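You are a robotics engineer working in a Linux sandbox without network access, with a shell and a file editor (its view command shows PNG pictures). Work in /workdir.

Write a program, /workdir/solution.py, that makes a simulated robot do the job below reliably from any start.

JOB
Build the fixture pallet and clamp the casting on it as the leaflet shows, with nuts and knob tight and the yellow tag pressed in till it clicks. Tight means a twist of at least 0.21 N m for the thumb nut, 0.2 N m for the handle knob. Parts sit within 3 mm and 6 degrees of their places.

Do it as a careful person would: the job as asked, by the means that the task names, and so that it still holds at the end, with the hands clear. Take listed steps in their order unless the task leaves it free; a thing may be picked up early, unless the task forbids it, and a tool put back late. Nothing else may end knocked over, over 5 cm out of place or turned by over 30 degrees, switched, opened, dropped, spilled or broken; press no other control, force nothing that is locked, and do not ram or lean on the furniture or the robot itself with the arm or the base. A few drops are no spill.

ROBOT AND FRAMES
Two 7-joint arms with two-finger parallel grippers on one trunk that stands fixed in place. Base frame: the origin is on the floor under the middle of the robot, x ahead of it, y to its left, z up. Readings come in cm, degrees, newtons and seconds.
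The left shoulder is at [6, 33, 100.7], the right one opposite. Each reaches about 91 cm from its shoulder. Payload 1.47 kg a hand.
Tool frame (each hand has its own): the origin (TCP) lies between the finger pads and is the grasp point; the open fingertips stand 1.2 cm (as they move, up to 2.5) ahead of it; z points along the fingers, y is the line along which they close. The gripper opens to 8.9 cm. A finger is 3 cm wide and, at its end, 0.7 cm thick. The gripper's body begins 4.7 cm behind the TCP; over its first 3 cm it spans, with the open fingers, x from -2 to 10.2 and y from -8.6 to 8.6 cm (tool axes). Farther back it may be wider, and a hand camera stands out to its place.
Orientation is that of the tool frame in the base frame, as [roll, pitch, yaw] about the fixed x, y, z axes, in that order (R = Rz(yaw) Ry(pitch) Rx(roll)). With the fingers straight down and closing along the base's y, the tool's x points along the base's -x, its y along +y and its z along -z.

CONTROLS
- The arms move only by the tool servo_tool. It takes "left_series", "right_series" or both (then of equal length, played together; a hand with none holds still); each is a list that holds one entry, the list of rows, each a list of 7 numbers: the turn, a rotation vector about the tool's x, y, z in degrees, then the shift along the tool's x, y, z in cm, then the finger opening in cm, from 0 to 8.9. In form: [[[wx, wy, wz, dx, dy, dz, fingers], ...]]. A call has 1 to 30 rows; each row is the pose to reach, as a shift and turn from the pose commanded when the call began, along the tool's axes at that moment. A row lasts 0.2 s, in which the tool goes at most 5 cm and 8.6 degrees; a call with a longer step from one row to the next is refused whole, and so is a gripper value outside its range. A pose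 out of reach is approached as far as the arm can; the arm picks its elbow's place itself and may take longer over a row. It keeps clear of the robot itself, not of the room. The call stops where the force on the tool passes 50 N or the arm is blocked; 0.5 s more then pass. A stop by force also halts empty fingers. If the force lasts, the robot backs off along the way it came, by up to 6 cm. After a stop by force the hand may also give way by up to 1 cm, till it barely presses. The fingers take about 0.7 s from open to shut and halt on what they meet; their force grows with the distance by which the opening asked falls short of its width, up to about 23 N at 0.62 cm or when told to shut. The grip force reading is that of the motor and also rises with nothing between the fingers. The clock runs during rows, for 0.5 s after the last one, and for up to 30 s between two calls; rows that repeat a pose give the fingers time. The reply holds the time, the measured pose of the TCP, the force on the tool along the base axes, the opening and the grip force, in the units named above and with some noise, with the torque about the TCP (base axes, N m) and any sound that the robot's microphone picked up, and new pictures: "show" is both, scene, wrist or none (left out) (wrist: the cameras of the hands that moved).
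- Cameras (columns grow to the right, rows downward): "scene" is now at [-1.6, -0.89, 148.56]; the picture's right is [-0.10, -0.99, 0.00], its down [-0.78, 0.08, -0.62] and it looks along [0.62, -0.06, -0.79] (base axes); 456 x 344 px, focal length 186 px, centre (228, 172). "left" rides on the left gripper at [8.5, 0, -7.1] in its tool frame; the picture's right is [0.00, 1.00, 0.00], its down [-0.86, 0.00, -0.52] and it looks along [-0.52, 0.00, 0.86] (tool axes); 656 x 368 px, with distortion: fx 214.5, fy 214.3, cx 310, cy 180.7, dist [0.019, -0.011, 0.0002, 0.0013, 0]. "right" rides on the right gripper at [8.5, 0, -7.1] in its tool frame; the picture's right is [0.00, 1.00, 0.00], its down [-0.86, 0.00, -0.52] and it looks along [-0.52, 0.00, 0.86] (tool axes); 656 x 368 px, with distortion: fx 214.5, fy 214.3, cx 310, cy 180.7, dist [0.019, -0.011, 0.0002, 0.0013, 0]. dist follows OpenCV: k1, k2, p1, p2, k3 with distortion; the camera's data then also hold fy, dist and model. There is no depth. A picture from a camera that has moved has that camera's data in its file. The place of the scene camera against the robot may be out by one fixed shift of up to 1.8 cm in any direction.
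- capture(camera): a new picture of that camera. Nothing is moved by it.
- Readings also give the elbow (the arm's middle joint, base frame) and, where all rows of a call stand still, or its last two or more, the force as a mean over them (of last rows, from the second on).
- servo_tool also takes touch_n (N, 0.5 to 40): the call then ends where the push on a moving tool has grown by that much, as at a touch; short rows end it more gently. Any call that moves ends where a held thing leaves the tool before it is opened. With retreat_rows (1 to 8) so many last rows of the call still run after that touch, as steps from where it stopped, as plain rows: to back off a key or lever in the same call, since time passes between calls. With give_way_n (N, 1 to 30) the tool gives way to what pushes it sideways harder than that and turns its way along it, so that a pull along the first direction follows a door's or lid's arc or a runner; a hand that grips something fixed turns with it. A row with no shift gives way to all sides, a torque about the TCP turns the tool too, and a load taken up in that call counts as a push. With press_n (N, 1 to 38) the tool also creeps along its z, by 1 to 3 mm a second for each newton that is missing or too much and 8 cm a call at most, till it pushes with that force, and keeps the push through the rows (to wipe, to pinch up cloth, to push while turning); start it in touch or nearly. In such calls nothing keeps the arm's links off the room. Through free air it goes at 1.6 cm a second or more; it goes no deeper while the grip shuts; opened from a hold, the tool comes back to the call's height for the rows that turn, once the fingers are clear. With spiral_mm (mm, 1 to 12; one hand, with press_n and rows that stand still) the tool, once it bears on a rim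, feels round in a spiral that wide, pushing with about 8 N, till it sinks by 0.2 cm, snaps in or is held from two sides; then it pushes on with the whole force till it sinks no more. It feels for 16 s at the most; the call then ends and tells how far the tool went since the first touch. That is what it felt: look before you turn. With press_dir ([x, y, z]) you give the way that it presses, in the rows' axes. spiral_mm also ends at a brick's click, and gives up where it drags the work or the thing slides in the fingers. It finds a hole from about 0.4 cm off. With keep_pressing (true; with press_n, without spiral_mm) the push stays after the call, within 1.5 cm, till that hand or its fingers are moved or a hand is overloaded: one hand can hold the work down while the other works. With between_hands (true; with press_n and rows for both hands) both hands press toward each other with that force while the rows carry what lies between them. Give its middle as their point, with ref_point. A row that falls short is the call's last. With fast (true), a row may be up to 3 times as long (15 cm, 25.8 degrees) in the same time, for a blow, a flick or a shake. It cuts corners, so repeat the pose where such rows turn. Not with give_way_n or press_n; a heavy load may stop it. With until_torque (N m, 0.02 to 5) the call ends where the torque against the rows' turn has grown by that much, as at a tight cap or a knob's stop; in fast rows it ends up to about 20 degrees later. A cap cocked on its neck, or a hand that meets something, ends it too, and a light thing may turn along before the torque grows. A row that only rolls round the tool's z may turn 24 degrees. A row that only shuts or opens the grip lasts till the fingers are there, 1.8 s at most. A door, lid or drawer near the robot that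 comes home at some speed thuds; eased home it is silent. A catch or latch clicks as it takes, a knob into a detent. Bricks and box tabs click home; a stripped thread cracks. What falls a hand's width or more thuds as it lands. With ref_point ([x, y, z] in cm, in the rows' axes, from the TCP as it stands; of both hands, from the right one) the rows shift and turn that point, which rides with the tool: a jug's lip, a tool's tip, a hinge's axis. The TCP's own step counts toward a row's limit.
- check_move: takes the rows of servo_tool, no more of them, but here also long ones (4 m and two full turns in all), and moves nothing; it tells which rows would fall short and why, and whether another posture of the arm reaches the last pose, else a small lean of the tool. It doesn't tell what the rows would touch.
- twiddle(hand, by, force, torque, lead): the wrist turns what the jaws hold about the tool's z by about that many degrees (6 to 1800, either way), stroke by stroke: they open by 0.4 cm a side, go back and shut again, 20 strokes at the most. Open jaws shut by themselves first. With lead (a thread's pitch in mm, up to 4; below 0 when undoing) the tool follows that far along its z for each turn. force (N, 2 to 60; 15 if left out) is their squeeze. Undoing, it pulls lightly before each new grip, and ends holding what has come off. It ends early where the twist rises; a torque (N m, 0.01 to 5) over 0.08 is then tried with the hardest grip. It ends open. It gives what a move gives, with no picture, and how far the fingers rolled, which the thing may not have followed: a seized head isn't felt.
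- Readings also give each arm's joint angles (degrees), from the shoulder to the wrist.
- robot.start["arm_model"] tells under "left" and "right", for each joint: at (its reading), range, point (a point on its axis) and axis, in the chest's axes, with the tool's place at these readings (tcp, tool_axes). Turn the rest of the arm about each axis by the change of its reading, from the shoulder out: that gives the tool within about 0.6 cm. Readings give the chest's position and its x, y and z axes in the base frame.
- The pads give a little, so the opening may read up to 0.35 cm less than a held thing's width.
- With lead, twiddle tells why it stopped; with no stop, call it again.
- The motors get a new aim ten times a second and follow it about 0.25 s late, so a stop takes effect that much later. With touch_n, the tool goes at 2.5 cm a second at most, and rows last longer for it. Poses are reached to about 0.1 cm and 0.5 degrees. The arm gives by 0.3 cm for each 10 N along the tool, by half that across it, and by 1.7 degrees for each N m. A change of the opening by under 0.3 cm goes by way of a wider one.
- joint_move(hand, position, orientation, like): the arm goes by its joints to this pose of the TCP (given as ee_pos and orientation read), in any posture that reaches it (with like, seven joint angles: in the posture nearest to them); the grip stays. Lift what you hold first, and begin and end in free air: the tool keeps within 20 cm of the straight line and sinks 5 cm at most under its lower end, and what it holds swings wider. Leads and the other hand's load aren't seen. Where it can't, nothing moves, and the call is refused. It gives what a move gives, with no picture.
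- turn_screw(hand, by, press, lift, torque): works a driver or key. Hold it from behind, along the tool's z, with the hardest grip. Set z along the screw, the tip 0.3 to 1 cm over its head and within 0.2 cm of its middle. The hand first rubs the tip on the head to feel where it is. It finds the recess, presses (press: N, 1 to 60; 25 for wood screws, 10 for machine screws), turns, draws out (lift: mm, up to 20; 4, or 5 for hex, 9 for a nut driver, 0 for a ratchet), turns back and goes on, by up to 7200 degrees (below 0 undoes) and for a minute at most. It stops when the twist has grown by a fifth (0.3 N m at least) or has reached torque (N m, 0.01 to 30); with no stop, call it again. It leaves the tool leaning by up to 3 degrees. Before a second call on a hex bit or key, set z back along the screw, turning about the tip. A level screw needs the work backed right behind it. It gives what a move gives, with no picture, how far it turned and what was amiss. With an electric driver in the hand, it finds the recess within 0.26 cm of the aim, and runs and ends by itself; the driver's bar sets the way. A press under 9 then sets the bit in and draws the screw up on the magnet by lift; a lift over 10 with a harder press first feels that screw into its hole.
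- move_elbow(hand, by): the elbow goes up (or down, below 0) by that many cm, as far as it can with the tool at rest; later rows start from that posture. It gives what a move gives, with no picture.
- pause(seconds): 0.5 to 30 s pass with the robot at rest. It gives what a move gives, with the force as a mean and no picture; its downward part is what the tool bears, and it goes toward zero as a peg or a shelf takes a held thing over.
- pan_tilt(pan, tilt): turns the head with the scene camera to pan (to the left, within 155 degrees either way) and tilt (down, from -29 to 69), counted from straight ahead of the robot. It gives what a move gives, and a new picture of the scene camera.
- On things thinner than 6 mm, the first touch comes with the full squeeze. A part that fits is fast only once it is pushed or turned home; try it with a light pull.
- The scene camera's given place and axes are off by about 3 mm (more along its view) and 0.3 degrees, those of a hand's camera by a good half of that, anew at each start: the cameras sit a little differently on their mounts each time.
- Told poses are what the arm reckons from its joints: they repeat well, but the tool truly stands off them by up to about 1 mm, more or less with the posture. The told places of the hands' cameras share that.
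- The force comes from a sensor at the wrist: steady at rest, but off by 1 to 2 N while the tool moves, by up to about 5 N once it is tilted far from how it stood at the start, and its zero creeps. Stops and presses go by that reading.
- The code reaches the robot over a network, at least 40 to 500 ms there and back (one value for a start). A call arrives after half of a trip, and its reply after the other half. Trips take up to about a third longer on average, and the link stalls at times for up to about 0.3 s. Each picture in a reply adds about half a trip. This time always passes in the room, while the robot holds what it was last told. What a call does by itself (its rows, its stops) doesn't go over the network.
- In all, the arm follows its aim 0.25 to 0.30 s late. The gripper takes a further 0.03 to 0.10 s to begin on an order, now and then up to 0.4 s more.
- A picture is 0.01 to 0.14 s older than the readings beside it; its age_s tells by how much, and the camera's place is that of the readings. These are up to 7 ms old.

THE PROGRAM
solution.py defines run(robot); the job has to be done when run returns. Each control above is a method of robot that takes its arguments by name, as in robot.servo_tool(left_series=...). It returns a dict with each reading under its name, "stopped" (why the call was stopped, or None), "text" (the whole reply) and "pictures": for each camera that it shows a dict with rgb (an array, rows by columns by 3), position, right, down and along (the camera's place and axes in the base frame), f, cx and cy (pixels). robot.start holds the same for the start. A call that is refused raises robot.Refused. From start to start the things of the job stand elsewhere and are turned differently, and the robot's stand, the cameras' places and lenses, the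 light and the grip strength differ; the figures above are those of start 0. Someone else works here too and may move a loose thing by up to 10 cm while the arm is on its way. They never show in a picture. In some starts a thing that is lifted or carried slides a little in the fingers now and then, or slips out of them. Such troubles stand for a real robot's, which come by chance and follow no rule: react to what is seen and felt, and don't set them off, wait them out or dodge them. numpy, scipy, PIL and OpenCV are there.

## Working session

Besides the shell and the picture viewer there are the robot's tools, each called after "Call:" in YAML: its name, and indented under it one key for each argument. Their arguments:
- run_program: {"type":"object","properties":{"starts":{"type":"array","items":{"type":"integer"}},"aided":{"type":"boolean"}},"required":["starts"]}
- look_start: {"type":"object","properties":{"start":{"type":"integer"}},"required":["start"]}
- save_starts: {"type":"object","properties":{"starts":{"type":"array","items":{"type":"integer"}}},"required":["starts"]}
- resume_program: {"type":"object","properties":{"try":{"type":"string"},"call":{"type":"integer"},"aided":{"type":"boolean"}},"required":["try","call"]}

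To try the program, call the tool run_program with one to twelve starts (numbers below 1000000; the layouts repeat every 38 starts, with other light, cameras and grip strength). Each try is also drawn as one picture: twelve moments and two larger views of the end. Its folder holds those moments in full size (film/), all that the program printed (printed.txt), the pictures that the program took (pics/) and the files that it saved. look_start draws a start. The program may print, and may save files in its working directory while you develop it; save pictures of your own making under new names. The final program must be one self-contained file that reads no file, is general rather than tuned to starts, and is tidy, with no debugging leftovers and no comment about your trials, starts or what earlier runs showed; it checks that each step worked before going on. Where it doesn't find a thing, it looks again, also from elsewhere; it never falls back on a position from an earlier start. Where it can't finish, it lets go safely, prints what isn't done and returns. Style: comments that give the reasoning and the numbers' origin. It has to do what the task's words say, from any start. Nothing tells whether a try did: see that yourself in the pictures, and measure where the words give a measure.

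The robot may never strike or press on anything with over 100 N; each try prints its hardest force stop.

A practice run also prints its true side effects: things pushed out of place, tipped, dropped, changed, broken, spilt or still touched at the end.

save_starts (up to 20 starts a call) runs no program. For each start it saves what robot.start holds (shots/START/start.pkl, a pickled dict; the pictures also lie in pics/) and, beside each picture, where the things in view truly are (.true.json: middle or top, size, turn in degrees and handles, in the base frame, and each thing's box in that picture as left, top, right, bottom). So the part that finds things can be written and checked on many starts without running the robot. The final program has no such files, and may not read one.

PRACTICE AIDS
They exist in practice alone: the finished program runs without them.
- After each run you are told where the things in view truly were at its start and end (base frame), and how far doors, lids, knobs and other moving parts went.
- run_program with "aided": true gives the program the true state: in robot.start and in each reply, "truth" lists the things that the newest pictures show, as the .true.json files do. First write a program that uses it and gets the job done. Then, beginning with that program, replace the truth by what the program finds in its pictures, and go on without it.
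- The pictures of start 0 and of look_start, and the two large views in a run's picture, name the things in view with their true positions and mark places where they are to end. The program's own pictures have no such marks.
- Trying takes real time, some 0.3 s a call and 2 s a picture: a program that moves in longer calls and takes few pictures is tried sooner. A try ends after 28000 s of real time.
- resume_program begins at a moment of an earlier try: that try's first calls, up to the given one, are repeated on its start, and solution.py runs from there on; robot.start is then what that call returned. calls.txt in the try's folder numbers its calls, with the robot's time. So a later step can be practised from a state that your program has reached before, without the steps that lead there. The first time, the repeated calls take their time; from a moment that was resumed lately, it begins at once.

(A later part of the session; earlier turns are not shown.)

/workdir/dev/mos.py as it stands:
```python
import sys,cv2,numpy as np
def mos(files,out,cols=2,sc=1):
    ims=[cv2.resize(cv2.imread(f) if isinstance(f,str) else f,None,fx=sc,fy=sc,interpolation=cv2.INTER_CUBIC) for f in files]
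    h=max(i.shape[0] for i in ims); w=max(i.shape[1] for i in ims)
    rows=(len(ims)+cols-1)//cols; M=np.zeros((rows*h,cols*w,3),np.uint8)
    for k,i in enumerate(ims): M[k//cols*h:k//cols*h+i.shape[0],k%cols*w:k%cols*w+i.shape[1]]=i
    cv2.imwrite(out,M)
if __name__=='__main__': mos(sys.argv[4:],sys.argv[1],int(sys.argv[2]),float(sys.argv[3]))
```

```bash
cd /workdir && cat src/8_job.py
```

```text
# ---------------------------------------------------------------- the leaflet's steps

class Step:
    """One part to fit: its seat in the pallet's frame, and how far above the seat it first meets its bush or stud."""

    def __init__(self, shape, guide, bottom, yaw=0.0, hole=0.0):
        self.shape, self.entry = shape, guide[2] - bottom
        self.seat = pose((guide[0], guide[1], bottom - shape.low)) @ spin(Z, yaw) @ pose((-hole, 0, 0))
        self.screwed = shape in (NUT, KNOB)
        self.lift = max(self.entry + 3, 13.6 - bottom)      # it has to get over the clamp studs
        self.drop = 0.35 if shape is WASHER else 0.0        # the pads reach below a washer


# Each part's bottom is the top of the one under it. The far posts go first, while the near ones are not yet in the way.
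STEPS = ([Step(POST, bush, -1.1) for bush in BUSHES[:4]]
         + [Step(TAG, BUSHES[5], -0.6), Step(DATUM, BUSHES[4], -1.1)]
         + [Step(PILLAR, CENTRE_STUD, 0), Step(SPIGOT, CENTRE_STUD, 4.6), Step(NUT, CENTRE_STUD, 7.5)]
         + [Step(BLOCK, HANDLE_STUD, TONGUE, 90), Step(KNOB, HANDLE_STUD, TONGUE + 2.2)]
         + [Step(SLEEVE, stud, 0) for stud in CLAMP_STUDS]
         + [Step(CASTING, CENTRE_STUD, 5.5, 90)]
         + [Step(FINGER, stud, 8.9, bearing(-stud), -1.1) for stud in CLAMP_STUDS]
         + [Step(WASHER, stud, 9.9) for stud in CLAMP_STUDS]
         + [Step(NUT, stud, 10.4) for stud in CLAMP_STUDS])

# The survey: each camera's x and y from the pallet's middle, and the tool's lean and roll. The pictures overlap all
# over the table and show the pallet from three sides for the calibration.
SURVEY = {'left': [(-5, 46, 0, 0), (5, 44, 25, 0), (-5, 26, 0, 0), (6, 14, 20, 0), (-4, 2, 0, -80), (-4, 8, 0, 70),
                   (-10, 34, 0, 50), (-14, 42, 0, -20), (5, 34, 25, 0)],
          'right': [(-5, -50, 0, 0), (6, -50, 25, 0), (6, -33, 25, 0), (-5, -32, 0, 0), (-16, -42, 0, -50), (-5, -24, 0, 50),
                    (7, -14, 25, 0), (-6, -6, 0, -70), (-6, 0, 0, 80)]}
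PARKED = {'left': pose((36, 46, 108), turn(Z * 180) @ DOWN), 'right': pose((36, -46, 108), turn(Z * 180) @ DOWN)}
SIGHT = np.array([-0.515, 0, 0.857])    # where a hand's camera looks, in the tool frame
PITCH = 0.11                            # of the threads, as the nuts were seen to sink
TWIST = 0.3                             # N m: 0.21 is asked; the rest covers the torque sensor's error
# Where to try next when a part stands on the rim: rings about as close as the fit is loose.
PECKS = np.vstack([np.zeros((1, 3))] + [circle(0.08 * k, 0, 6 * k) for k in (1, 2, 3)])


class Job:
    def __init__(self, robot):
        self.robot, self.world = robot, None
        self.arms = {side: Arm(robot, side) for side in SIDES}

    # ---------------------------------------------------------------- getting about

    def obstacles(self, *without):
        return Obstacles(self.world.heights(without))

    def above(self, arm, tool):
        """The pose over tool from which the hand, with what it holds, can travel freely."""
        load = apply(arm.hold, arm.held.shape.surface[::3]) if arm.held else None
        return raised(tool, self.obstacles().lifts(tool[None], arm.opening, load)[0])

    def travel(self, arm, goal, **options):
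        """Takes a hand up, across and down to goal, once the other hand is out of the way."""
        for other in self.arms.values():
            if other is not arm and difference(other.at, PARKED[other.side])[0] > 3:
                self.fly(other, PARKED[other.side])
        self.fly(arm, goal, **options)

    def fly(self, arm, goal, **options):
        way = arm.way_to(goal)
        load = apply(arm.hold, arm.held.shape.surface[::3]) if arm.held else None
        need = way[:, 2, 3] + self.obstacles().lifts(way, arm.opening, load)
        # The way climbs gently and has a single crest, so that cutting its corners costs no clearance.
        along = np.linalg.norm(way[:, :2, 3] - way[0, :2, 3], axis=1)
        need = (need - 0.6 * abs(along[:, None] - along)).max(1)
        way[:, 2, 3] = np.minimum(np.maximum.accumulate(need), np.maximum.accumulate(need[::-1])[::-1])
        pace = 0.55 if arm.held and arm.held.shape is CASTING else 1.0
        legs = [paced(leg, step * pace, 8 * pace) for leg, step in (([arm.at, way[0]], 3), (way, 4.5), ([way[-1], goal], 2.5))]
        arm.aim = arm.at
        # The last pose is held for a row: a picture is older than its readings.
        if follow({arm: np.concatenate(legs + [[goal]])}, **options)['stopped']:
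            raise Mishap(f'the {arm.side} hand was stopped on its way')

    def withdraw(self, arm):
        """Straight up into free air."""
        arm.line(self.above(arm, arm.aim))

    # ---------------------------------------------------------------- looking

    def sweep(self, pallet):
        """Both cameras' pictures of the whole table, from 29 cm above it."""
        views = {side: [] for side in SIDES}
        for stations in zip(*SURVEY.values()):
            paths = {}
            for (side, arm), (x, y, lean, roll) in zip(self.arms.items(), stations):
                eye = np.r_[pallet[:2, 3] + (x, y), 103]
                axes = reaching(side, eye, lean, roll)
                goals = pose(eye - axes @ CAMERA - np.outer(np.arange(30), unit((eye - SHOULDERS[side]) * (1, 1, 0))), axes)
                goal = goals[np.argmax(posture(side, goals)[0] < 62)]       # drawn in till it is within reach
                arm.aim, paths[arm] = arm.at, np.concatenate([paced(arm.way_to(goal)), [goal]])
            follow(paths, show='wrist')
            for side, arm in self.arms.items():
                views[side].append(arm.view())
        return views

    def survey(self):
        """Finds the pallet, the cameras' true mounts, the rack, the leaflet and the parts."""
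        follow({arm: paced(arm.way_to(PARKED[side])) for side, arm in self.arms.items()})
        for pan in (0, 12, -12):
            scene = View(self.robot.pan_tilt(pan=pan, tilt=48)['pictures']['scene'])
            rough = rough_pallet(scene)
            if rough is not None:
                views = self.sweep(rough)
                pallet, errors, sightings = calibrate(views, rough)
                if sightings >= 6:
                    break
        else:
            raise Mishap('the pallet is not to be seen')
        scene.told[:3, 3] += pallet[:3, 3] - rough[:3, 3]
        for side, arm in self.arms.items():
            arm.mount, arm.error = views[side][0].mount, errors[side]
            arm.read(arm.reply)
            for view in views[side]:
                view.told[:3, 3] -= arm.error
        views = views['left'] + views['right']
        self.world = World(pallet)
        self.world.find_rack(views)
        self.world.find_leaflet(views, scene)
        self.world.identify(self.world.things, views)
        note('survey', pallet[:3, 3], bearing(pallet[:3, 0]), errors, sightings, self.world)  # dev

    def survey_again(self):
        for arm in self.arms.values():
            self.fly(arm, PARKED[arm.side])
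        views = sum(self.sweep(self.world.pallet).values(), [])
        self.world.find_rack(views)
        self.world.identify([thing for thing in self.world.things if not thing.placed], views)
        note('survey again', self.world)  # dev

    def look_at(self, place, seen=(), distance=17):
        """A picture of a place, from a side that differs from those already seen."""
        choices, obstacles = [], self.obstacles()
        lean, roll = grid((0, 20, 40), np.arange(-150, 151, 30)).T
        for side, arm in self.arms.items():
            axes = reaching(side, place, lean, roll)
            tools = pose(place - axes @ (CAMERA + distance * SIGHT), axes)
            tools = raised(tools, obstacles.lifts(tools, OPEN))
            eyes = apply(tools, [CAMERA])[:, 0]
            far, turned = difference(tools, arm.at)
            cost = strain(side, tools) + far / 25 + turned / 180 + np.linalg.norm(eyes - place, axis=1) / 8 \
                + ramp(angle(eyes - place, Z), 35, 70) * 3
            cost += 4 * ramp(-np.min([angle(eyes - place, v.eye - place) for v in seen] + [np.full(len(eyes), 90)], 0), -45, 0)
            sight = place + (eyes - place)[:, None] * np.linspace(0.25, 0.9, 12)[:, None]
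            cost += 3 * (sight[..., 2] < obstacles.top(sight, 0.8)).any(1)
            choices.append((cost.min(), side, tools[cost.argmin()]))
        cost, side, tool = min(choices, key=lambda choice: choice[0])
        if not np.isfinite(cost):
            raise Mishap('a place is out of sight')
        self.travel(self.arms[side], tool, show='wrist')
        return self.arms[side].view()

    def seek(self, thing, place, views=()):
        """Looks for a thing that was moved or dropped near place; if it isn't there, all over the table."""
        views = list(views)
        for _ in range(2):
            views.append(self.look_at(place, views, 27))
            self.world.identify([thing], views, place, 16)
            note('seek', thing)  # dev
            if thing.merit > 0.75 * SURE[thing.shape]:
                return
        self.survey_again()

    def confirm(self, thing, view):
        """Corrects a thing's pose from a close picture; one in doubt is also seen from another side."""
        world, shape, place = self.world, thing.shape, thing.place
        world.hide([view], world.others(thing))
        T, score = world.refine(shape, thing.pose, [view], 0.25)
        snap(f'look {score:.2f} was {thing.merit:.2f} {T[:3, 3] - place}', shape, T, view)  # dev
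        stayed = np.linalg.norm(T[:3, 3] - place) < 0.7 and score > max(0.5 * thing.merit, 0.2)
        if stayed and (thing.checked or abs(T[2, 2]) > 0.999 and world.sure(Thing(shape, T, score + 0.08))):
            thing.pose, thing.checked = thing.pose if thing.leaning else T, True
        else:
            views = [view, self.look_at(place, [view])]
            world.identify([thing], views, place, 3)
            note('second look', thing)  # dev
            [snap(f'second {thing.merit:.2f}', shape, thing.pose, v) for v in views if thing.pose is not None]  # dev
            thing.checked = thing.merit > 0.55 * SURE[shape]
            if not thing.checked:
                self.seek(thing, place, views)
        self.notice(view, thing)

    def notice(self, view, known):
        """Follows up other loose things that the picture no longer shows where they were."""
        world = self.world
        for thing in world.others(known):
            if thing.placed or thing.shape is CASTING or np.linalg.norm(view.eye - thing.place) > 28:
                continue
            world.hide([view], world.others(thing))
            if view.sees(apply(thing.pose, thing.shape.surface[::5])).all() and \
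                    world.refine(thing.shape, thing.pose, [view], 0.2)[1] < 0.3 * thing.merit:
                found = world.search(thing.shape, [view], world.others(thing), thing.place, 12, count=1)
                note('notice', thing, found[:1])  # dev
                if found and found[0].merit > 0.9 * SURE[thing.shape]:
                    thing.pose, thing.merit, thing.leaning, thing.checked = found[0].pose, found[0].merit, False, False

    def feel_hold(self, arm, view, sideways, down, pitch):
        """Corrects how the part sits in the fingers, which leave it free only in the plane of the pads.

        One picture hardly tells a slide down from one sideways. So first only the likely freedoms are fitted, and
        any other change is believed only if it fits clearly better.
        """
        shape, start = arm.held.shape, arm.at @ arm.hold
        level = unit(np.cross(arm.at[:3, 1], Z))
        axes = np.transpose([level, arm.at[:3, 1], np.cross(level, arm.at[:3, 1])])
        best, to_beat = start, max(merit(shape, start[None], [view], held=True)[0], 0.15)
        scores = [to_beat]  # dev
        for reach, gain in (((sideways, 0, down, 0, pitch, 0), 0.04), ((0.25, 0, 0.5, 0, 7, 0), 0.15)):
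            T, score = fit(shape, start, [view], reach, axes, 8, held=True)
            scores += [score, (T[:3, 3] - start[:3, 3]) @ axes, round(turn_of(T[:3, :3] @ start[:3, :3].T) @ axes[:, 1], 1)]  # dev
            if score > to_beat + gain:
                best, to_beat = T, score
        snap(f'hold {to_beat:.2f} {(best[:3, 3] - start[:3, 3]) @ axes} ' + ' '.join(str(np.round(x, 2)) for x in scores), shape, best, view, start)  # dev
        arm.hold = inverse(arm.at) @ best

    def bush_offset(self, view, seat):
        """The arm's error at this posture, from how the bushes near the seat appear shifted."""
        shifts, weights = [np.zeros(3)], [0.1]
        for k, u, v in sight_bushes(view, self.world.pallet, 0.4):
            bush, ray = self.world.on_pallet(BUSHES[k]), view.pose[:3, :3] @ inverse(view.K) @ (u, v, 1)
            shifts.append(view.eye + ray * (bush[2] - view.eye[2]) / ray[2] - bush)
            weights.append(1 / (1 + np.linalg.norm((bush - seat[:3, 3])[:2]) / 3))
            note('  bush', k, shifts[-1], weights[-1])  # dev
        return np.average(shifts, 0, weights)

    # ---------------------------------------------------------------- taking and putting

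    def fetch(self, planner, things):
        """Picks up the best of the things; returns the plan that it was picked up for."""
        looked = None
        for _ in range(7):
            things = [thing for thing in things if thing.pose is not None]
            if not things:
                raise Mishap(f'no {planner.shape.name} is to be seen')
            plan = planner.best(things)
            note('plan', plan)  # dev
            if not np.isfinite(plan.cost):
                self.make_room(things)
                continue
            arm, thing = self.arms[plan.side], plan.thing
            arm.opening = OPEN
            hover = self.above(arm, plan.grasp)
            far, turned = difference(arm.at, hover)
            # A picture from where the hand now is cancels most of the arm's and the camera's errors.
            if looked == (thing, arm) and thing.checked and far < 6 and turned < 35:
                self.pick(arm, plan)
                return plan
            self.travel(arm, hover, show='wrist')
            self.confirm(thing, arm.view())
            looked = thing, arm
            things = [thing] if thing.checked else [t for t in self.world.things if t.shape is thing.shape and not t.placed]
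        raise Mishap(f'the {planner.shape.name} does not hold still in the pictures')

    def make_room(self, things):
        """Moves aside the neighbour that keeps the fingers from the things."""
        pairs = [(np.linalg.norm(other.place - thing.place) - other.shape.radius, thing, other) for thing in things
                 for other in self.world.others(thing) if not other.placed and other.shape is not CASTING]
        for distance, thing, other in sorted(pairs, key=lambda pair: pair[0]):
            planner = Planner(self.world, self.arms, other.shape, None, 0)
            if distance < 9 and np.isfinite(planner.best([other]).cost):
                self.set_down(self.fetch(planner, [other]))
                return
        raise Mishap(f'there is no way to grip the {things[0].shape.name}')

    def pick(self, arm, plan):
        thing, grasp = plan.thing, plan.grasp
        roomy = self.obstacles(thing).room(grasp[None], hand_points(plan.width, plan.width + 4 * CLEARANCE)[0], 0.2)[0] > 0.12
        arm.opening = min(plan.width + (4 if roomy else 2) * CLEARANCE, OPEN)
        # Quickly to 1 cm over whatever stands near the fingers, and from there by feel.
        near = raised(grasp, 1 - min(self.obstacles().room(grasp[None], hand_points(plan.width, OPEN)[0], 1.6)[0], -1))
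        over = raised(near, max(arm.at[2, 3] - near[2, 3], 0))
        arm.aim = arm.at
        follow({arm: np.concatenate([paced([arm.at, over]), [over], paced([over, near], 2.5)])})
        arm.settle(near)
        if arm.lower(grasp[2, 3] + 0.08, 7, 0.5) > 0.3:
            thing.checked = False
            raise Mishap(f'the fingers met something on the way to the {thing.shape.name}')
        arm.grip(0, show='wrist')
        error = inverse(arm.at) @ grasp
        note('gripped', arm.gap, error[:3, 3], turn_of(error[:3, :3]))  # dev
        if not -0.4 < arm.gap - plan.width < 0.3:
            arm.grip(min(max(plan.width, arm.gap) + 2 * CLEARANCE, OPEN))
            thing.checked = False
            raise Mishap(f'the fingers did not close well on the {thing.shape.name}')
        arm.held, arm.hold, arm.width = thing, pose(error[:3, 3] * (1, 0, 1), turn(turn_of(error[:3, :3]) * Y)) @ plan.hold, float(arm.gap)
        if thing.shape is CASTING:
            arm.hold = arm.hold @ inverse(SAGGING)
        else:
            self.feel_hold(arm, arm.view(), 0.1, 0.1 * thing.leaning, 6 * thing.leaning)
        thing.pose, thing.checked = None, False
        # Slowly at first, since it may be on a pin or in a hole.
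        arm.line(raised(arm.aim, {SLEEVE: 4, CASTING: 7}.get(thing.shape, 1.5)), 1.0)

    def still_held(self, arm):
        if abs(arm.gap - arm.width) > 0.35:
            raise Mishap(f'the {arm.held.shape.name} slipped from the fingers')

    def carry(self, arm, goal, height):
        """Brings the held part to that height over goal and sees how it sits in the fingers now."""
        self.still_held(arm)
        self.travel(arm, raised(goal, height) @ inverse(arm.hold), show='wrist')
        self.still_held(arm)
        view = arm.view()
        if arm.held.shape is not CASTING:
            self.feel_hold(arm, view, 0, 0.15, 0)
            return view
        for reach in (0.7, 0.2):        # its sag changes as the hand leans to level it
            T, score = fit(CASTING, arm.at @ arm.hold, [view], np.array([1, 1, 1, 6, 6, 4]) * reach, rounds=12)
            snap(f'casting {score:.2f} {(T - arm.at @ arm.hold)[:3, 3]} {turn_of(T[:3, :3] @ (arm.at @ arm.hold)[:3, :3].T)}', CASTING, T, view)  # dev
            if score < 0.3:
                raise Mishap('the casting is not seen well in the hand')
            arm.hold = inverse(arm.at) @ T
            arm.aim = arm.at
            arm.line(raised(goal, height if reach > 0.5 else 4) @ inverse(arm.hold), 1.0, 2.5)
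            arm.grip(0, show='wrist')
            view = arm.view()
        arm.hold = inverse(arm.at) @ fit(CASTING, arm.at @ arm.hold, [view], (0.15, 0.15, 0.15, 1, 1, 1), rounds=10)[0]
        return view

    def let_go(self, arm, T):
        """Opens the fingers, leaving the part at T, and returns a picture of it from above."""
        thing, arm.held = arm.held, None
        thing.pose, thing.leaning = T, False
        arm.grip(min(arm.gap + 2 * CLEARANCE + 0.1, OPEN))
        self.withdraw(arm)
        arm.grip(OPEN, show='wrist')
        return arm.view()

    def set_down(self, plan):
        """Puts the held part on a free spot, to be gripped anew."""
        arm = self.arms[plan.side]
        self.carry(arm, plan.goal, 3)
        tool = plan.goal @ inverse(arm.hold)
        arm.settle(raised(tool, 0.6))
        arm.lower(tool[2, 3] - 0.2, 4, 0.2)
        self.let_go(arm, pose((*(arm.at @ arm.hold)[:2, 3], plan.goal[2, 3]), plan.goal[:3, :3]))

    def insert(self, arm, step, seat):
        """Lowers the held part into its bush or onto its stud; returns how far above the seat it stays."""
        tool = seat @ inverse(arm.hold)
        arm.settle(raised(tool, step.entry + 0.35))
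        caught = step.entry - (0.12 if step.screwed else 0.4)
        for peck in PECKS @ turn(Z * bearing(tool[:3, 0])).T:
            if peck.any():
                up = raised(arm.aim, 0.25)
                follow({arm: np.array([up, pose((*(tool[:2, 3] + peck[:2]), up[2, 3]), tool[:3, :3])])})
            left = arm.lower(tool[2, 3] + step.drop, 5, 0.3 if step.entry < 2 else 0.5)
            note(f'  insert peck {peck[:2]} left {left:.2f} of {step.entry:.2f}', (arm.at - tool)[:2, 3], arm.force)  # dev
            self.still_held(arm)
            if left + step.drop < caught:
                return left if left < 0.2 or step.screwed else arm.lower(tool[2, 3] + step.drop, 12)
        raise Mishap(f'the {step.shape.name} does not go in')

    def click(self, arm, seat):
        """Presses the tag home, harder and harder till it is heard to click."""
        for force in (15, 25, 35):
            arm.lower((seat @ inverse(arm.hold))[2, 3] - 1.3, force, 0.15)
            note('  press', force, arm.at @ arm.hold[:, 3] - seat[:, 3], arm.heard)  # dev
            if 'click' in arm.heard:
                return
        note('the tag did not click')  # dev

    # ---------------------------------------------------------------- screwing

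    def start_thread(self, arm, seat):
        """Turns the held nut with a light push till a pull shows that the thread has caught."""
        middle = (arm.at @ arm.hold)[:3, 3]
        for _ in range(4):
            arc = pose(middle) @ spin(Z, -np.arange(10, 201, 10)) @ pose(-middle) @ arm.aim
            free = np.isfinite(strain(arm.side, arc) + self.obstacles().cost(arc, arm.width))
            degrees = max(10 * np.argmin(np.r_[free, False]), 50)
            arm.line(raised(arm.aim, -0.13))        # 4 N, by the arm's give
            turned, _ = arm.swivel(middle, degrees, PITCH * degrees / 360, until_torque=0.15)
            pushing = arm.force[2]
            arm.line(raised(arm.aim, 0.13))
            before = arm.force[2]
            arm.line(raised(arm.aim, 0.22))
            note(f'  thread turned {turned:.0f} push {pushing} then {before} pull {arm.force[2]}', arm.at @ arm.hold[:, 3] - seat[:, 3])  # dev
            self.still_held(arm)
            if before - arm.force[2] > 2.5:
                arm.line(raised(arm.aim, -0.22))
                return (arm.at @ arm.hold)[:3, 3]
            arm.swivel(middle, -turned)
            arm.lower(arm.at[2, 3] - 1, 4, 0.2)
        raise Mishap(f'the {arm.held.shape.name} does not take the thread')

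    def screwing_grip(self, thing, seat, arm):
        """The hand, its pose at the seat and the stroke that turn a nut fastest."""
        holds, _, costs = grips(thing.shape)
        poses = variants(thing.shape, seat)
        centred = np.linalg.norm(np.cross(holds[:, :3, 3] - Z * np.mean(HANDLES[thing.shape][0][2:]), holds[:, :3, 2]), axis=1) < 0.6
        table = handling(thing.shape, poses, self.obstacles(thing), 1.5, centred)
        stroke = 15 * room_to_turn(table)
        straight = (holds[:, 2, 2] < -0.999) & (abs(holds[:, 0, 3]) < 0.01)
        seconds = 360 * (0.4 / np.where(straight, 24, 8) + 4 / np.maximum(stroke, 1))       # for one turn
        cost = seconds / 8 + 0.3 * table + 2 * costs + 2 * (np.array(SIDES) != arm.side)[:, None, None]
        k, p, g = np.unravel_index(cost.argmin(), cost.shape)
        if not np.isfinite(cost.min()) or stroke[k, p, g] < 15:
            raise Mishap(f'there is no room to turn the {thing.shape.name}')
        return self.arms[SIDES[k]], poses[p] @ holds[g], stroke[k, p, g]

    def tighten(self, thing, seat, arm):
        """Runs a nut that has caught down its thread, stroke by stroke, till it resists with TWIST."""
        middle, height = thing.place.copy(), thing.place[2] - seat[2, 3]
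        width = HANDLES[thing.shape][0][1]
        former = arm
        arm, tool, stroke = self.screwing_grip(thing, pose((*middle[:2], seat[2, 3])), arm)
        note('screwing', arm.side, stroke, angle(tool[:3, 2], -Z), height)  # dev
        arm.opening = width + 2 * CLEARANCE + 0.1
        self.travel(arm, raised(tool, height + 2))
        arm.settle(raised(tool, height + 2))
        if arm.lower(tool[2, 3] + height + 0.08, 7, 0.5) > 0.3:
            raise Mishap(f'the fingers met something on the way to the {thing.shape.name}')
        arm.aim = pose((*tool[:2, 3], arm.aim[2, 3]), tool[:3, :3])
        total, tight = 0, False
        while not tight:
            if total > 360 * 16:
                raise Mishap(f'the {thing.shape.name} does not get tight')
            arm.grip(0)
            if abs(arm.gap - width) > 0.35:
                raise Mishap(f'the {thing.shape.name} is not on its stud')
            closed = arm.force  # dev
            turned, stopped = arm.swivel(middle, stroke, until_torque=0.12)
            note(f'  stroke {total:.0f}+{turned:.0f} {stopped} h {height:.2f}', closed, arm.force, arm.torque)  # dev
            stops = 0
            while stopped and stroke - turned > 10 and not tight:
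                more, stopped = arm.swivel(middle, min(stroke - turned, 120), pace=5, until_torque=TWIST)
                turned, stops = turned + more, stops + stopped
                note(f'   slow +{more:.0f} {stopped}', arm.force, arm.torque, arm.heard)  # dev
                tight = stops == 2
            total += turned
            arm.grip(width + 2 * CLEARANCE + 0.1)
            if not tight:
                sink = min(height, PITCH * turned / 360)
                arm.swivel(middle, -turned)
                arm.line(raised(arm.aim, -sink)) if sink > 0.01 else None
                height -= sink
        thing.pose = seat
        self.withdraw(arm)
        arm.grip(OPEN, show='wrist')
        return arm.view()

    # ---------------------------------------------------------------- the job

    def seated(self, thing, step, seat, view):
        """Makes sure from pictures that the part is on its seat; returns how far above it stands, or None if it's gone."""
        views = [view]
        for _ in range(2):
            self.world.hide(views, [other for other in self.world.others(thing) if other.pose[2, 3] > seat[2, 3]
                                    or np.linalg.norm((other.place - seat[:3, 3])[:2]) > 3])
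            reach = (0.06, 0.06, 0.2, 0, 0, 0 if step.shape.round else 3)
            T, score = max((fit(step.shape, raised(seat, up), views, reach, rounds=6) for up in span(0, step.entry, 0.8)),
                           key=lambda result: result[1] - 0.05 * (result[0][2, 3] > seat[2, 3] + 0.3))
            snap(f'seated {score:.2f} {(T - seat)[:3, 3]} {difference(T, seat)[1]:.1f}', step.shape, T, views[-1], seat)  # dev
            if score > 0.55 * SURE[step.shape] and T[2, 3] < seat[2, 3] + 0.3:
                break
            if len(views) == 1:
                views.append(self.look_at(seat[:3, 3], views))
        return T[2, 3] - seat[2, 3] if score > 0.4 * SURE[step.shape] else None

    def fit_part(self, step):
        world = self.world
        seat = world.pallet @ step.seat
        planner = Planner(world, self.arms, step.shape, raised(seat, step.drop), step.lift, step.screwed)
        things = [thing for thing in world.things if thing.shape is step.shape and not thing.placed]
        if all(thing.pose is None for thing in things):
            self.survey_again()
        for _ in range(5):
            plan = self.fetch(planner, things)
            if plan.final:
                break
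            self.set_down(plan)
            things = [plan.thing]
        else:
            raise Mishap(f'the {step.shape.name} does not come to lie well')
        arm, thing = self.arms[plan.side], plan.thing
        goal = raised(plan.goal, -step.drop)
        view = self.carry(arm, goal, 7.5 if step.shape is CASTING else step.entry + (3.5 if step.entry < 2 else 2))
        if step.seat[2, 3] + step.shape.low < 0 and step.shape is not BLOCK:
            goal = pose(self.bush_offset(view, goal)) @ goal
        left = self.insert(arm, step, goal)
        if step.shape is TAG:
            self.click(arm, goal)
        if step.screwed:
            middle = self.start_thread(arm, goal)
            thing.pose, arm.held = pose(middle), None
            arm.grip(arm.gap + 2 * CLEARANCE + 0.1)
            view = self.tighten(thing, seat, arm)
        else:
            view = self.let_go(arm, seat)
        proud = self.seated(thing, step, seat, view)
        note('fitted', step.shape.name, left, proud)  # dev
        thing.placed = True

    def recover(self):
        """After a mishap: the hands go up, and what they hold is put down or, if it has fallen, looked for."""
        for arm in self.arms.values():
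            arm.aim = arm.at
            self.withdraw(arm)
            thing = arm.held
            if thing and abs(arm.gap - arm.width) < 0.35:
                self.put_aside(arm)
            arm.held = None
            arm.grip(OPEN)
            if thing and thing.pose is None:
                self.seek(thing, np.r_[arm.at[:2, 3], TABLE + 2])

    def put_aside(self, arm):
        thing = arm.held
        spots, _ = Planner(self.world, self.arms, thing.shape, None, 0).spots(thing, 20)
        now = arm.at @ arm.hold
        goals = self.world.settled(thing.shape, pose(np.reshape(spots, (-1, 3)), now[:3, :3]))
        tools = goals @ inverse(arm.hold)
        cost = strain(arm.side, raised(tools, 8)) + self.obstacles().cost(tools, arm.width) + difference(tools, arm.at)[0] / 30
        if len(cost) and np.isfinite(cost.min()):
            self.set_down(Plan(0, thing, arm.side, now, 0, goals[cost.argmin()], False))


def run(robot):
    job, left = Job(robot), list(STEPS)
    begin(job, left)  # dev
    try:
        job.survey()
        while left:
            checkpoint(job, left[0])  # dev
            for attempt in range(5):
                try:
                    if attempt:
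                        job.recover()
                    job.fit_part(left[0])
                    break
                except (Mishap, robot.Refused) as mishap:
                    print(f'{left[0].shape.name}: {mishap}')
                    note('MISHAP', mishap)  # dev
            else:
                raise Mishap('giving up')
            left.pop(0)
    except (Mishap, robot.Refused) as mishap:
        print(f'Stopped: {mishap}. Not done:', ', '.join(step.shape.name for step in left))
    for arm in job.arms.values():
        job.fly(arm, PARKED[arm.side])
```

```bash
cd /workdir && ls dev runs; cat dev/build.py dev/footer.py dev/x1.py; cat dev/lib.py; cat dev/t12.py
```

```text
dev:
base0.py
base1.py
build.py
c.sh
cal14.pkl
cam.py
core.py
exp.py
footer.py
lib.py
m1.py
m2.py
m3.py
m4.py
mos.py
n.sh
pk.py
s.py
t1.py
t10.py
t11.py
t12.py
t13.py
t14.py
t15.py
t2.py
t3.py
t4.py
t5.py
t6.py
t7.py
t8.py
t9.py
v.py
x1.py

runs:
002_start1
004_start0
005_start14
006_start14
007_start14
008_start0
008_start23
008_start32
008_start5
009_start14
010_start14
011_start1
011_start11
011_start12
011_start21
011_start22
011_start24
011_start3
011_start33
011_start4
011_start6
011_start8
011_start9
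012_start12
012_start23
012_start4
012_start8
013_start12
013_start23
013_start4
013_start8
014_start12
014_start23
014_start4
014_start8
"""build.py final | build.py [steps=0,1,2] [mishaps=3] [state=runs/x/state05.pkl] [extra=file.py]"""
import sys, glob, base64, zlib, pickle
src=''.join(open(f).read() for f in sorted(glob.glob('/workdir/src/[0-9]*.py')))
if sys.argv[1:]==['final']:
    src=''.join(l for l in src.splitlines(True) if not l.rstrip().endswith('# dev'))
else:
    c=dict(a.split('=') for a in sys.argv[1:]); C={}
    if 'steps' in c:
        C['steps']=[i for p in c['steps'].split(',') for i in range(int(p.split('-')[0]),int(p.split('-')[-1])+1)]
    if 'mishaps' in c: C['mishaps']=int(c['mishaps'])
    if 'state' in c:
        b=open(c['state'],'rb').read(); C['state']=base64.b64encode(zlib.compress(b)).decode(); print('resume at call',pickle.loads(b)['n'])
    src+=f'\nCONFIG = {C!r}\n'+open('/workdir/dev/footer.py').read()
    if 'extra' in c: src+=open(c['extra']).read()
compile(src,'s','exec'); open('/workdir/solution.py','w').write(src); print(len(src.splitlines()),'lines')


# ================================================================ development only
import base64, os, pickle, time, traceback, zlib
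np.set_printoptions(precision=2, suppress=True, linewidth=200)
DEV = dict(n=0, t=0.0, snaps=[], sheet=0, mishaps=0, job=None, real=time.time(), cpu=time.process_time())
SHAPES = {s.name: s for s in RESTS}
Thing.__repr__ = lambda t: f'<{t.shape.name} ' + ('?' if t.pose is None else f'{t.place} z{t.pose[:3, 2]} yaw {bearing(t.pose[:3, 0]):.0f} m{t.merit:.2f}' + ' lean' * t.leaning + ' placed' * t.placed) + '>'
World.__repr__ = lambda w: '\n    '.join([f'rack {None if w.rack is None else (w.rack[:3, 3], bearing(w.rack[:3, 0]))} leaflet {w.leaflet[:3, 3]}'] + [repr(t) for t in w.things])
Plan.__repr__ = lambda p: f'{p.thing} {p.side} cost {p.cost:.1f} ' + (f'final {p.final} lean {angle(p.grasp[:3, 2], -Z):.0f}->{angle((p.goal @ inverse(p.hold))[:3, 2], -Z):.0f} w {p.width} hold {p.hold[:3, 3]} goal {p.goal[:3, 3]}' if np.isfinite(p.cost) else '')


class Spy:
    def __init__(self, robot):
        self.robot, self.start, self.Refused = robot, robot.start, robot.Refused

    def __getattr__(self, name):
        def call(**k):
            short = {a: (f'{len(b[0])}rows last {np.round(b[0][-1], 2).tolist()}' if a.endswith('series') else b) for a, b in k.items() if b != 'none'}
            try:
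                r = getattr(self.robot, name)(**k)
            except Exception as e:
                note('REFUSED', name, short, e)
                raise
            DEV['n'] += 1
            DEV['t'] = r.get('time_s', DEV['t'])
            sides = [s for s in SIDES if s + '_series' in k or k.get('hand') == s]
            text = ' | '.join(l for l in r['text'].splitlines() if not l.startswith(('left_', 'right_', 'time_s', 'chest', 'head')) and 'joints allow' not in l)
            DEV['truth'] = r.get('truth') or DEV.get('truth')
            for s in sides:
                arm = DEV['job'].arms[s]
                if arm.held and r.get('truth'):
                    at = pose(np.array(r[s + '_ee_pos']) - arm.error, Rotation.from_euler('xyz', r[s + '_orientation'], degrees=True).as_matrix())
                    text = true_of(arm.held.shape, at @ arm.hold, at[:3, :3]) + ' ' + text
            with open('calls.log', 'a') as f:
                f.write(f"{DEV['n']} t={DEV['t']} real={time.time() - DEV['real']:.0f} {name} {short} " + ' '.join(
                    f"p={r[s + '_ee_pos']} o={r[s + '_orientation']} F={r[s + '_force']} T={r[s + '_torque']} gap={r[s + '_finger_gap']} j={r[s + '_joint angles']}" for s in sides) + f' {text}\n')
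            return r
        return call


def true_of(shape, T, axes=np.eye(3)):
    mine = [t for t in DEV.get('truth') or [] if shape.name in t['name']]
    t = min(mine, key=lambda t: np.linalg.norm(t['centre'] - T[:3, 3]), default=None)
    if t is None or np.linalg.norm(t['centre'] - T[:3, 3]) > 6:
        return ''
    return f"TRUE{(t['centre'] - T[:3, 3]) @ axes} tilt {t['tilt']}/{angle(T[:3, 2], Z):.0f}" + ('' if shape.round else f" yaw {wrap(t['yaw'] - bearing(T[:3, 0]), 36 if shape is CASTING else 180):.0f}")


def note(*a):
    with open('notes.txt', 'a') as f:
        f.write(f"[{DEV['n']} {DEV['t']:.0f}s cpu{time.process_time() - DEV['cpu']:.0f}] " + ' '.join(f'{x:.2f}' if isinstance(x, float) else str(x) for x in a) + '\n')
    if a[0] == 'MISHAP':
        DEV['mishaps'] += 1
        if DEV['mishaps'] >= CONFIG.get('mishaps', 99):
            raise SystemError('too many mishaps')


def snap(text, shape, T, view, prior=None, size=200):
    k = DEV['sheet'] * 40 + len(DEV['snaps'])
    note(f'  snap{k}', shape.name, text, true_of(shape, T))
    pickle.dump(dict(k=k, text=text, shape=shape.name, T=T, prior=prior, told=view.told, mount=view.mount, free=cv2.imencode('.png', view.open)[1], call=DEV['n']), open('snaps.pkl', 'ab'))
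    u, v, d = view.project(T[None, :3, 3])
    half = (shape.radius * 1.3 + .8) * view.K[0, 0] / d[0]
    s = size / 2 / half
    A = np.array([[s, 0, size / 2 - s * u[0]], [0, s, size / 2 - s * v[0]]])
    im = (255 * (cv2.warpAffine(view.rgb[:, :, ::-1], A, (size, size), flags=cv2.INTER_CUBIC) / 255.) ** .8).astype(np.uint8)
    TT, E = shape.facing(T[None], view.eye)
    E = shape.outlines[E]
    u, v, _ = view.project(E[..., :3], TT)
    for a, b, w in zip(u[0], v[0], np.abs(E[..., 3:]).sum(-1)[0]):
        if w:
            cv2.circle(im, (int((a * s + A[0, 2]) * 16), int((b * s + A[1, 2]) * 16)), 12, (255, 0, 255), -1, cv2.LINE_AA, 4)
    for c, w in (((0, 0, 0), 3), ((0, 255, 255), 1)):
        cv2.putText(im, f"{k} c{DEV['n']} {' '.join(text.split()[:2])}", (2, 12), 0, .42, c, w)
    DEV['snaps'].append(im)
    ims = DEV['snaps'] + [0 * im] * (-len(DEV['snaps']) % 8)
    cv2.imwrite(f"snaps{DEV['sheet']}.jpg", np.vstack([np.hstack(ims[i:i + 8]) for i in range(0, len(ims), 8)]), [cv2.IMWRITE_JPEG_QUALITY, 92])
    if len(DEV['snaps']) == 40:
        DEV['snaps'], DEV['sheet'] = [], DEV['sheet'] + 1


def checkpoint(job, step):
    w = job.world
    state = dict(n=DEV['n'], step=STEPS.index(step), pallet=w.pallet, rack=w.rack, leaflet=w.leaflet,
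                 things=[{k: v for k, v in vars(t).items() if k not in ('shape', 'views')} for t in w.things],
                 arms={s: (a.mount, a.error, a.aim, a.opening) for s, a in job.arms.items()})
    pickle.dump(state, open(f"state{state['step']:02d}.pkl", 'wb'))
    note(f"=== step {state['step']} {step.shape.name} real {time.time() - DEV['real']:.0f}")


def restore(job, state):
    job.world = w = World(state['pallet'])
    w.rack, w.leaflet, DEV['n'] = state['rack'], state['leaflet'], state['n']
    for t, d in zip(w.things, state['things']):
        vars(t).update(d)
    for s, a in job.arms.items():
        a.mount, a.error, a.aim, a.opening = state['arms'][s]
        a.read(a.reply)


def begin(job, left):
    DEV['job'] = job
    if 'steps' in CONFIG:
        left[:] = [STEPS[i] for i in CONFIG['steps']]
    if 'state' in CONFIG:
        state = pickle.loads(zlib.decompress(base64.b64decode(CONFIG['state'])))
        left[:] = [s for s in left if STEPS.index(s) >= state['step']]
        job.survey = lambda: restore(job, state)


_run = run


def run(robot):
    try:
        _run(Spy(robot))
    except Exception:
        note('CRASH', traceback.format_exc())
        print(traceback.format_exc()[-100:])
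    note('END real', time.time() - DEV['real'])
    print(f"sim {DEV['t']:.0f} real {time.time() - DEV['real']:.0f} cpu {time.process_time() - DEV['cpu']:.0f} calls {DEV['n']}")


def feel_hold(self, arm, view, sideways, down, pitch):
    start = arm.at @ arm.hold
    snap(f'hold {merit(arm.held.shape, start[None], [view], held=True)[0]:.2f}', arm.held.shape, start, view, start)
Job.feel_hold = feel_hold
Job.click = lambda *a: None
_insert = Job.insert
PECKS = PECKS[:19] * 1.3


def insert(self, arm, step, seat):
    left = _insert(self, arm, step, seat)
    if left > 0.5 or step.shape is POST and sum(t.placed for t in self.world.things) > 1:
        return left
    tool = seat @ inverse(arm.hold)
    centre = pose((*arm.at[:2, 3], tool[2, 3]), tool[:3, :3])
    axis = (centre @ arm.hold @ inverse(step.seat) @ pose((*step.guide[:2], 0)))[:3, 3]
    axis = (centre @ arm.hold @ pose((step.hole, 0, 0)))[:3, 3]
    bottom = max(step.drop + 0.1, step.entry - 1.5)
    rng = np.random.default_rng(int(abs(arm.at[0, 3]) * 1000))

    def state():
        return f"({(arm.at - centre)[0, 3] * 100:.0f},{(arm.at - centre)[1, 3] * 100:.0f}){(arm.at[2, 3] - tool[2, 3] - step.entry) * 100:.0f}"

    def down(force=4):
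        arm.line(pose((*arm.aim[:2, 3], tool[2, 3] + bottom), arm.aim[:3, :3]), 0.12, touch_n=force)

    for name in ('twist', 'circle', 'give', 'spiral'):
        for r in (0.12, 0.2, 0.3):
            a = rng.uniform(0, 2 * np.pi)
            shift = np.array([np.cos(a), np.sin(a), 0]) * r
            arm.line(pose((*arm.aim[:2, 3], tool[2, 3] + step.entry + 0.6), arm.aim[:3, :3]), 0.6)
            arm.settle(raised(pose(shift) @ centre, step.entry + 0.3))
            down()
            out = [state()]
            if arm.at[2, 3] > tool[2, 3] + bottom + 0.15:
                start, m = arm.aim, axis + (arm.aim - centre)[:3, 3] * (1, 1, 0)
                t = np.linspace(0, 1, 13)[1:]
                if name == 'twist':
                    follow({arm: pose(m - np.outer(np.minimum(t * 3, 1) * 0.2 + t * 0.15, Z)) @ spin(Z, 12 * np.sin(2 * np.pi * t)) @ pose(-m) @ start})
                elif name == 'circle':
                    t = np.linspace(0, 1, 17)[1:]
                    rad = 0.22 * np.minimum(t * 3, 1) * (t < 0.99)
                    follow({arm: pose(np.c_[rad * np.cos(4 * np.pi * t), rad * np.sin(4 * np.pi * t), -0.1 - 0.2 * t]) @ start})
                elif name == 'give':
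                    follow({arm: raised(start, -0.5 * t)}, give_way_n=1.5)
                else:
                    follow({arm: np.array([start] * 2)}, press_n=6, spiral_mm=3, press_dir=(-start[2, :3]).tolist())
                out += [state(), f'F{np.round(arm.force)}']
                if name in ('give', 'spiral'):
                    arm.aim = arm.at
                else:
                    arm.aim = pose((*arm.aim[:2, 3], arm.aim[2, 3]), arm.aim[:3, :3])
                    arm.line(arm.at)
                down()
                out.append(state())
            note('trial', step.shape.name, name, r, ' '.join(out), 'IN' * bool(arm.at[2, 3] < tool[2, 3] + bottom + 0.2), true_of(step.shape, arm.at @ arm.hold, arm.at[:3, :3]))
    arm.line(pose((*arm.aim[:2, 3], tool[2, 3] + step.entry + 0.6), arm.aim[:3, :3]), 0.6)
    arm.grip(0, show='wrist')
    self.feel_hold(arm, arm.view(), 0, 0, 0)
    return _insert(self, arm, step, centre @ arm.hold)
Job.insert = insert
for s in STEPS:
    s.guide, s.hole = np.zeros(3), -1.1 * (s.shape is FINGER)
import glob, json, pickle, sys, time, os
sys.path.insert(0,'/workdir/dev')
for f in sorted(glob.glob('/workdir/src/[0-9]*.py')): exec(compile(open(f).read(), f, 'exec'))
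from mos import mos
np.set_printoptions(precision=2, suppress=True, linewidth=200)
def loadpic(path):
    d=json.load(open(path.replace('.png','.json'))); d['rgb']=cv2.imread(path)[:,:,::-1].copy(); return d
def draw(shape,T,view,half=None,size=240,col=(255,0,255),gamma=.8):
    u,v,d=view.project(T[None,:3,3]); half=half or (shape.radius*1.35+.3)*view.K[0,0]/d[0]
    s=size/2/half; A=np.array([[s,0,size/2-s*u[0]],[0,s,size/2-s*v[0]]])
    im=cv2.warpAffine(view.rgb[:,:,::-1],A,(size,size),flags=cv2.INTER_CUBIC); im=(255*(im/255.)**gamma).astype(np.uint8)
    if col:
        TT,E=shape.facing(T[None],view.eye); E=shape.outlines[E]; u,v,_=view.project(E[...,:3],TT); vis=np.abs(E[...,3:]).sum(-1)
        for a,b,w in zip(u[0],v[0],vis[0]):
            if w: cv2.circle(im,(int((a*s+A[0,2])*16),int((b*s+A[1,2])*16)),16,col,-1,cv2.LINE_AA,4)
    return im
def label(im,t): cv2.putText(im,t,(2,12),0,.42,(0,0,0),3); cv2.putText(im,t,(2,12),0,.42,(0,255,255),1); return im
RUNS=sorted(glob.glob('/workdir/runs/011_*'))+sorted(glob.glob('/workdir/runs/008_*'))
def survey_data(run):
    views={s:[View(loadpic(f),opening=8.9) for f in sorted(glob.glob(f'{run}/pics/*_{s}.png'))[1:]] for s in ('left','right')}
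    scene=View(loadpic(sorted(glob.glob(f'{run}/pics/*_scene.png'))[-1]))
    truth=pickle.load(open(f'{run}/truth.pkl','rb')) if os.path.exists(f'{run}/truth.pkl') else []
    return views,scene,truth
def calibrated(run):
    views,scene,truth=survey_data(run); f=f'{run}/cal.pkl'
    if not os.path.exists(f):
        P,err,n=calibrate(views,rough_pallet(scene)); pickle.dump((P,err,{s:views[s][0].mount for s in views}),open(f,'wb'))
    P,err,m=pickle.load(open(f,'rb'))
    for s in views:
        for v in views[s]: v.mount=m[s]
    return views,scene,truth,P,err
KINDS={s.name:s for s in (POST,TAG,DATUM,PILLAR,SPIGOT,NUT,BLOCK,KNOB,SLEEVE,CASTING,FINGER,WASHER)}
def best_views(views,p,n=4):
    vs=[v for v in views if v.sees(p)[0]]
    return sorted(vs,key=lambda v:np.linalg.norm(v.eye-p))[:n]
def plane_pic(views,T,w,h,s):
    """median picture of the rectangle +-w/2 (x, rows) by +-h/2 (y, columns) in frame T"""
    a=-(np.arange(int(w*s))+.5)/s+w/2; b=-(np.arange(int(h*s))+.5)/s+h/2
    P=apply(T,grid(a,b,[0])); st=[]
    for v in views:
        u,w_,d=v.project(P); u=u.reshape(len(a),-1); w_=w_.reshape(len(a),-1)
        im=sample(v.rgb,u,w_).astype(np.float32); ok=(sample(v.free*255,u,w_)>250)&(d.reshape(len(a),-1)>3); im[~ok]=np.nan; st.append(im)
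    import warnings; warnings.simplefilter('ignore')
    return np.nan_to_num(np.nanmedian(st,0))[:,:,::-1].astype(np.uint8).copy()
def ticks(im,w,h,s,st=5):
    for x in np.arange(-100,100,st):
        r=int((w/2-x)*s); c=int((h/2-x)*s)
        cv2.line(im,(0,r),(im.shape[1],r),(0,200,0)); cv2.putText(im,str(x),(0,r-1),0,.4,(255,0,255))
        cv2.line(im,(c,0),(c,im.shape[0]),(0,200,0)); cv2.putText(im,str(x),(c,10),0,.4,(255,0,255))
    return im
def snaps(run):
    run=run if run.startswith('/') else '/workdir/runs/'+run
    js=[(f,json.load(open(f))) for f in sorted(glob.glob(run+'/pics/*.json')) if 'true' not in f and 'scene' not in f]
    P=np.array([d['position'] for f,d in js]); A=np.array([d['along'] for f,d in js]); out=[]
    with open(run+'/snaps.pkl','rb') as f:
        while True:
            try: s=pickle.load(f)
            except EOFError: break
            s['run']=run; s['shape']=KINDS[s['shape']]
            e=np.linalg.norm(P-s['told'][:3,3]-0*P,axis=1)*0+np.linalg.norm(A-s['told'][:3,2],axis=1)*100
            side=np.array(['left' in f for f,_ in js]); st=pickle.load(open(sorted(glob.glob(run+'/state*.pkl'))[0],'rb'))['arms']
            err=np.where(side[:,None],st['left'][1],st['right'][1])
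            e=e+np.linalg.norm(P-err-s['told'][:3,3],axis=1)
            s['file']=js[e.argmin()][0].replace('.json','.png'); s['side']='left' if side[e.argmin()] else 'right'; out.append(s)
    return out
def snapview(s):
    v=View(loadpic(s['file'])); v.told,v.mount=s['told'],s['mount']; v.free=v.open=cv2.imdecode(s['free'],0); return v
def draw2(shape,Ts,view,size=320,gamma=.7,margin=.5):
    T=Ts[0]; u,v,d=view.project(T[None,:3,3]); half=(shape.radius*1.15+margin)*view.K[0,0]/d[0]
    s=size/2/half; A=np.array([[s,0,size/2-s*u[0]],[0,s,size/2-s*v[0]]])
    im=cv2.warpAffine(view.rgb[:,:,::-1],A,(size,size),flags=cv2.INTER_CUBIC); im=(255*(im/255.)**gamma).astype(np.uint8)
    for T,col in zip(Ts,((0,255,0),(255,0,255),(255,255,0))):
        if T is None: continue
        TT,E=shape.facing(T[None],view.eye); E=shape.outlines[E]; u,v,_=view.project(E[...,:3],TT); vis=np.abs(E[...,3:]).sum(-1)
        for a,b,w in zip(u[0],v[0],vis[0]):
            if w: cv2.circle(im,(int((a*s+A[0,2])*16),int((b*s+A[1,2])*16)),14,col,-1,cv2.LINE_AA,4)
    return im
"""offline planner test: plays the whole job on the survey data with ideal moves"""
from lib import *
cv2.setNumThreads(1)
class A: pass
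def one(run):
    views,scene,truth,P,err=calibrated(run); W=World(P); W.rack,W.leaflet=pickle.load(open(run+'/fix.pkl','rb'))
    for th,(n,T,m,l) in zip(W.things,pickle.load(open(run+'/found.pkl','rb'))): th.pose,th.merit,th.leaning=T,m,l
    arms={s:A() for s in SIDES}
    for s in SIDES: arms[s].at=PARKED[s]; arms[s].side=s
    J=Job.__new__(Job); J.world=W; J.arms=arms
    out=f'{run[-7:]} P={P[:2,3].round(0)}: '; t0=time.time()
    for st in STEPS:
        seat=P@st.seat; pl=Planner(W,arms,st.shape,raised(seat,st.drop),st.lift,st.screwed)
        things=[t for t in W.things if t.shape is st.shape and not t.placed and t.pose is not None]
        out+=' '+st.shape.name.split()[-1][:4]+':'
        if not things: out+='NONE'; continue
        for hop in range(4):
            p=pl.best(things)
            if not np.isfinite(p.cost): out+=f'INF(goal {pl.at_goal.min():.1f}, start {[float(pl.at_start(t)[1].min().round(1)) for t in things]} {[t.place.round(1).tolist() for t in things]})'; break
            out+=f'{p.side[0]}{p.cost:.1f}'
            a,b=angle(p.grasp[:3,2],-Z),angle((p.goal@inverse(p.hold))[:3,2],-Z)
            if a>1 or b>1: out+=f'[{a:.0f},{b:.0f}]'
            p.thing.pose=p.goal; p.thing.leaning=False; things=[p.thing]
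            if p.final: break
            out+='>'
        p.thing.pose=seat; p.thing.placed=True
        if st.screwed:
            try:
                arm,tool,stroke=J.screwing_grip(p.thing,seat,arms[p.side]); out+=f'({arm.side[0]}{stroke}@{angle(tool[:3,2],-Z):.0f})'
            except Mishap as m: out+='(NOSCREW)'
    return out+f' {time.time()-t0:.0f}s'
if __name__=='__main__':
    from multiprocessing import Pool
    with Pool(2) as p:
        for o in p.imap(one,RUNS if len(sys.argv)<2 else [r for r in RUNS if r.split('start')[1] in sys.argv[1:]]): print(o)
```

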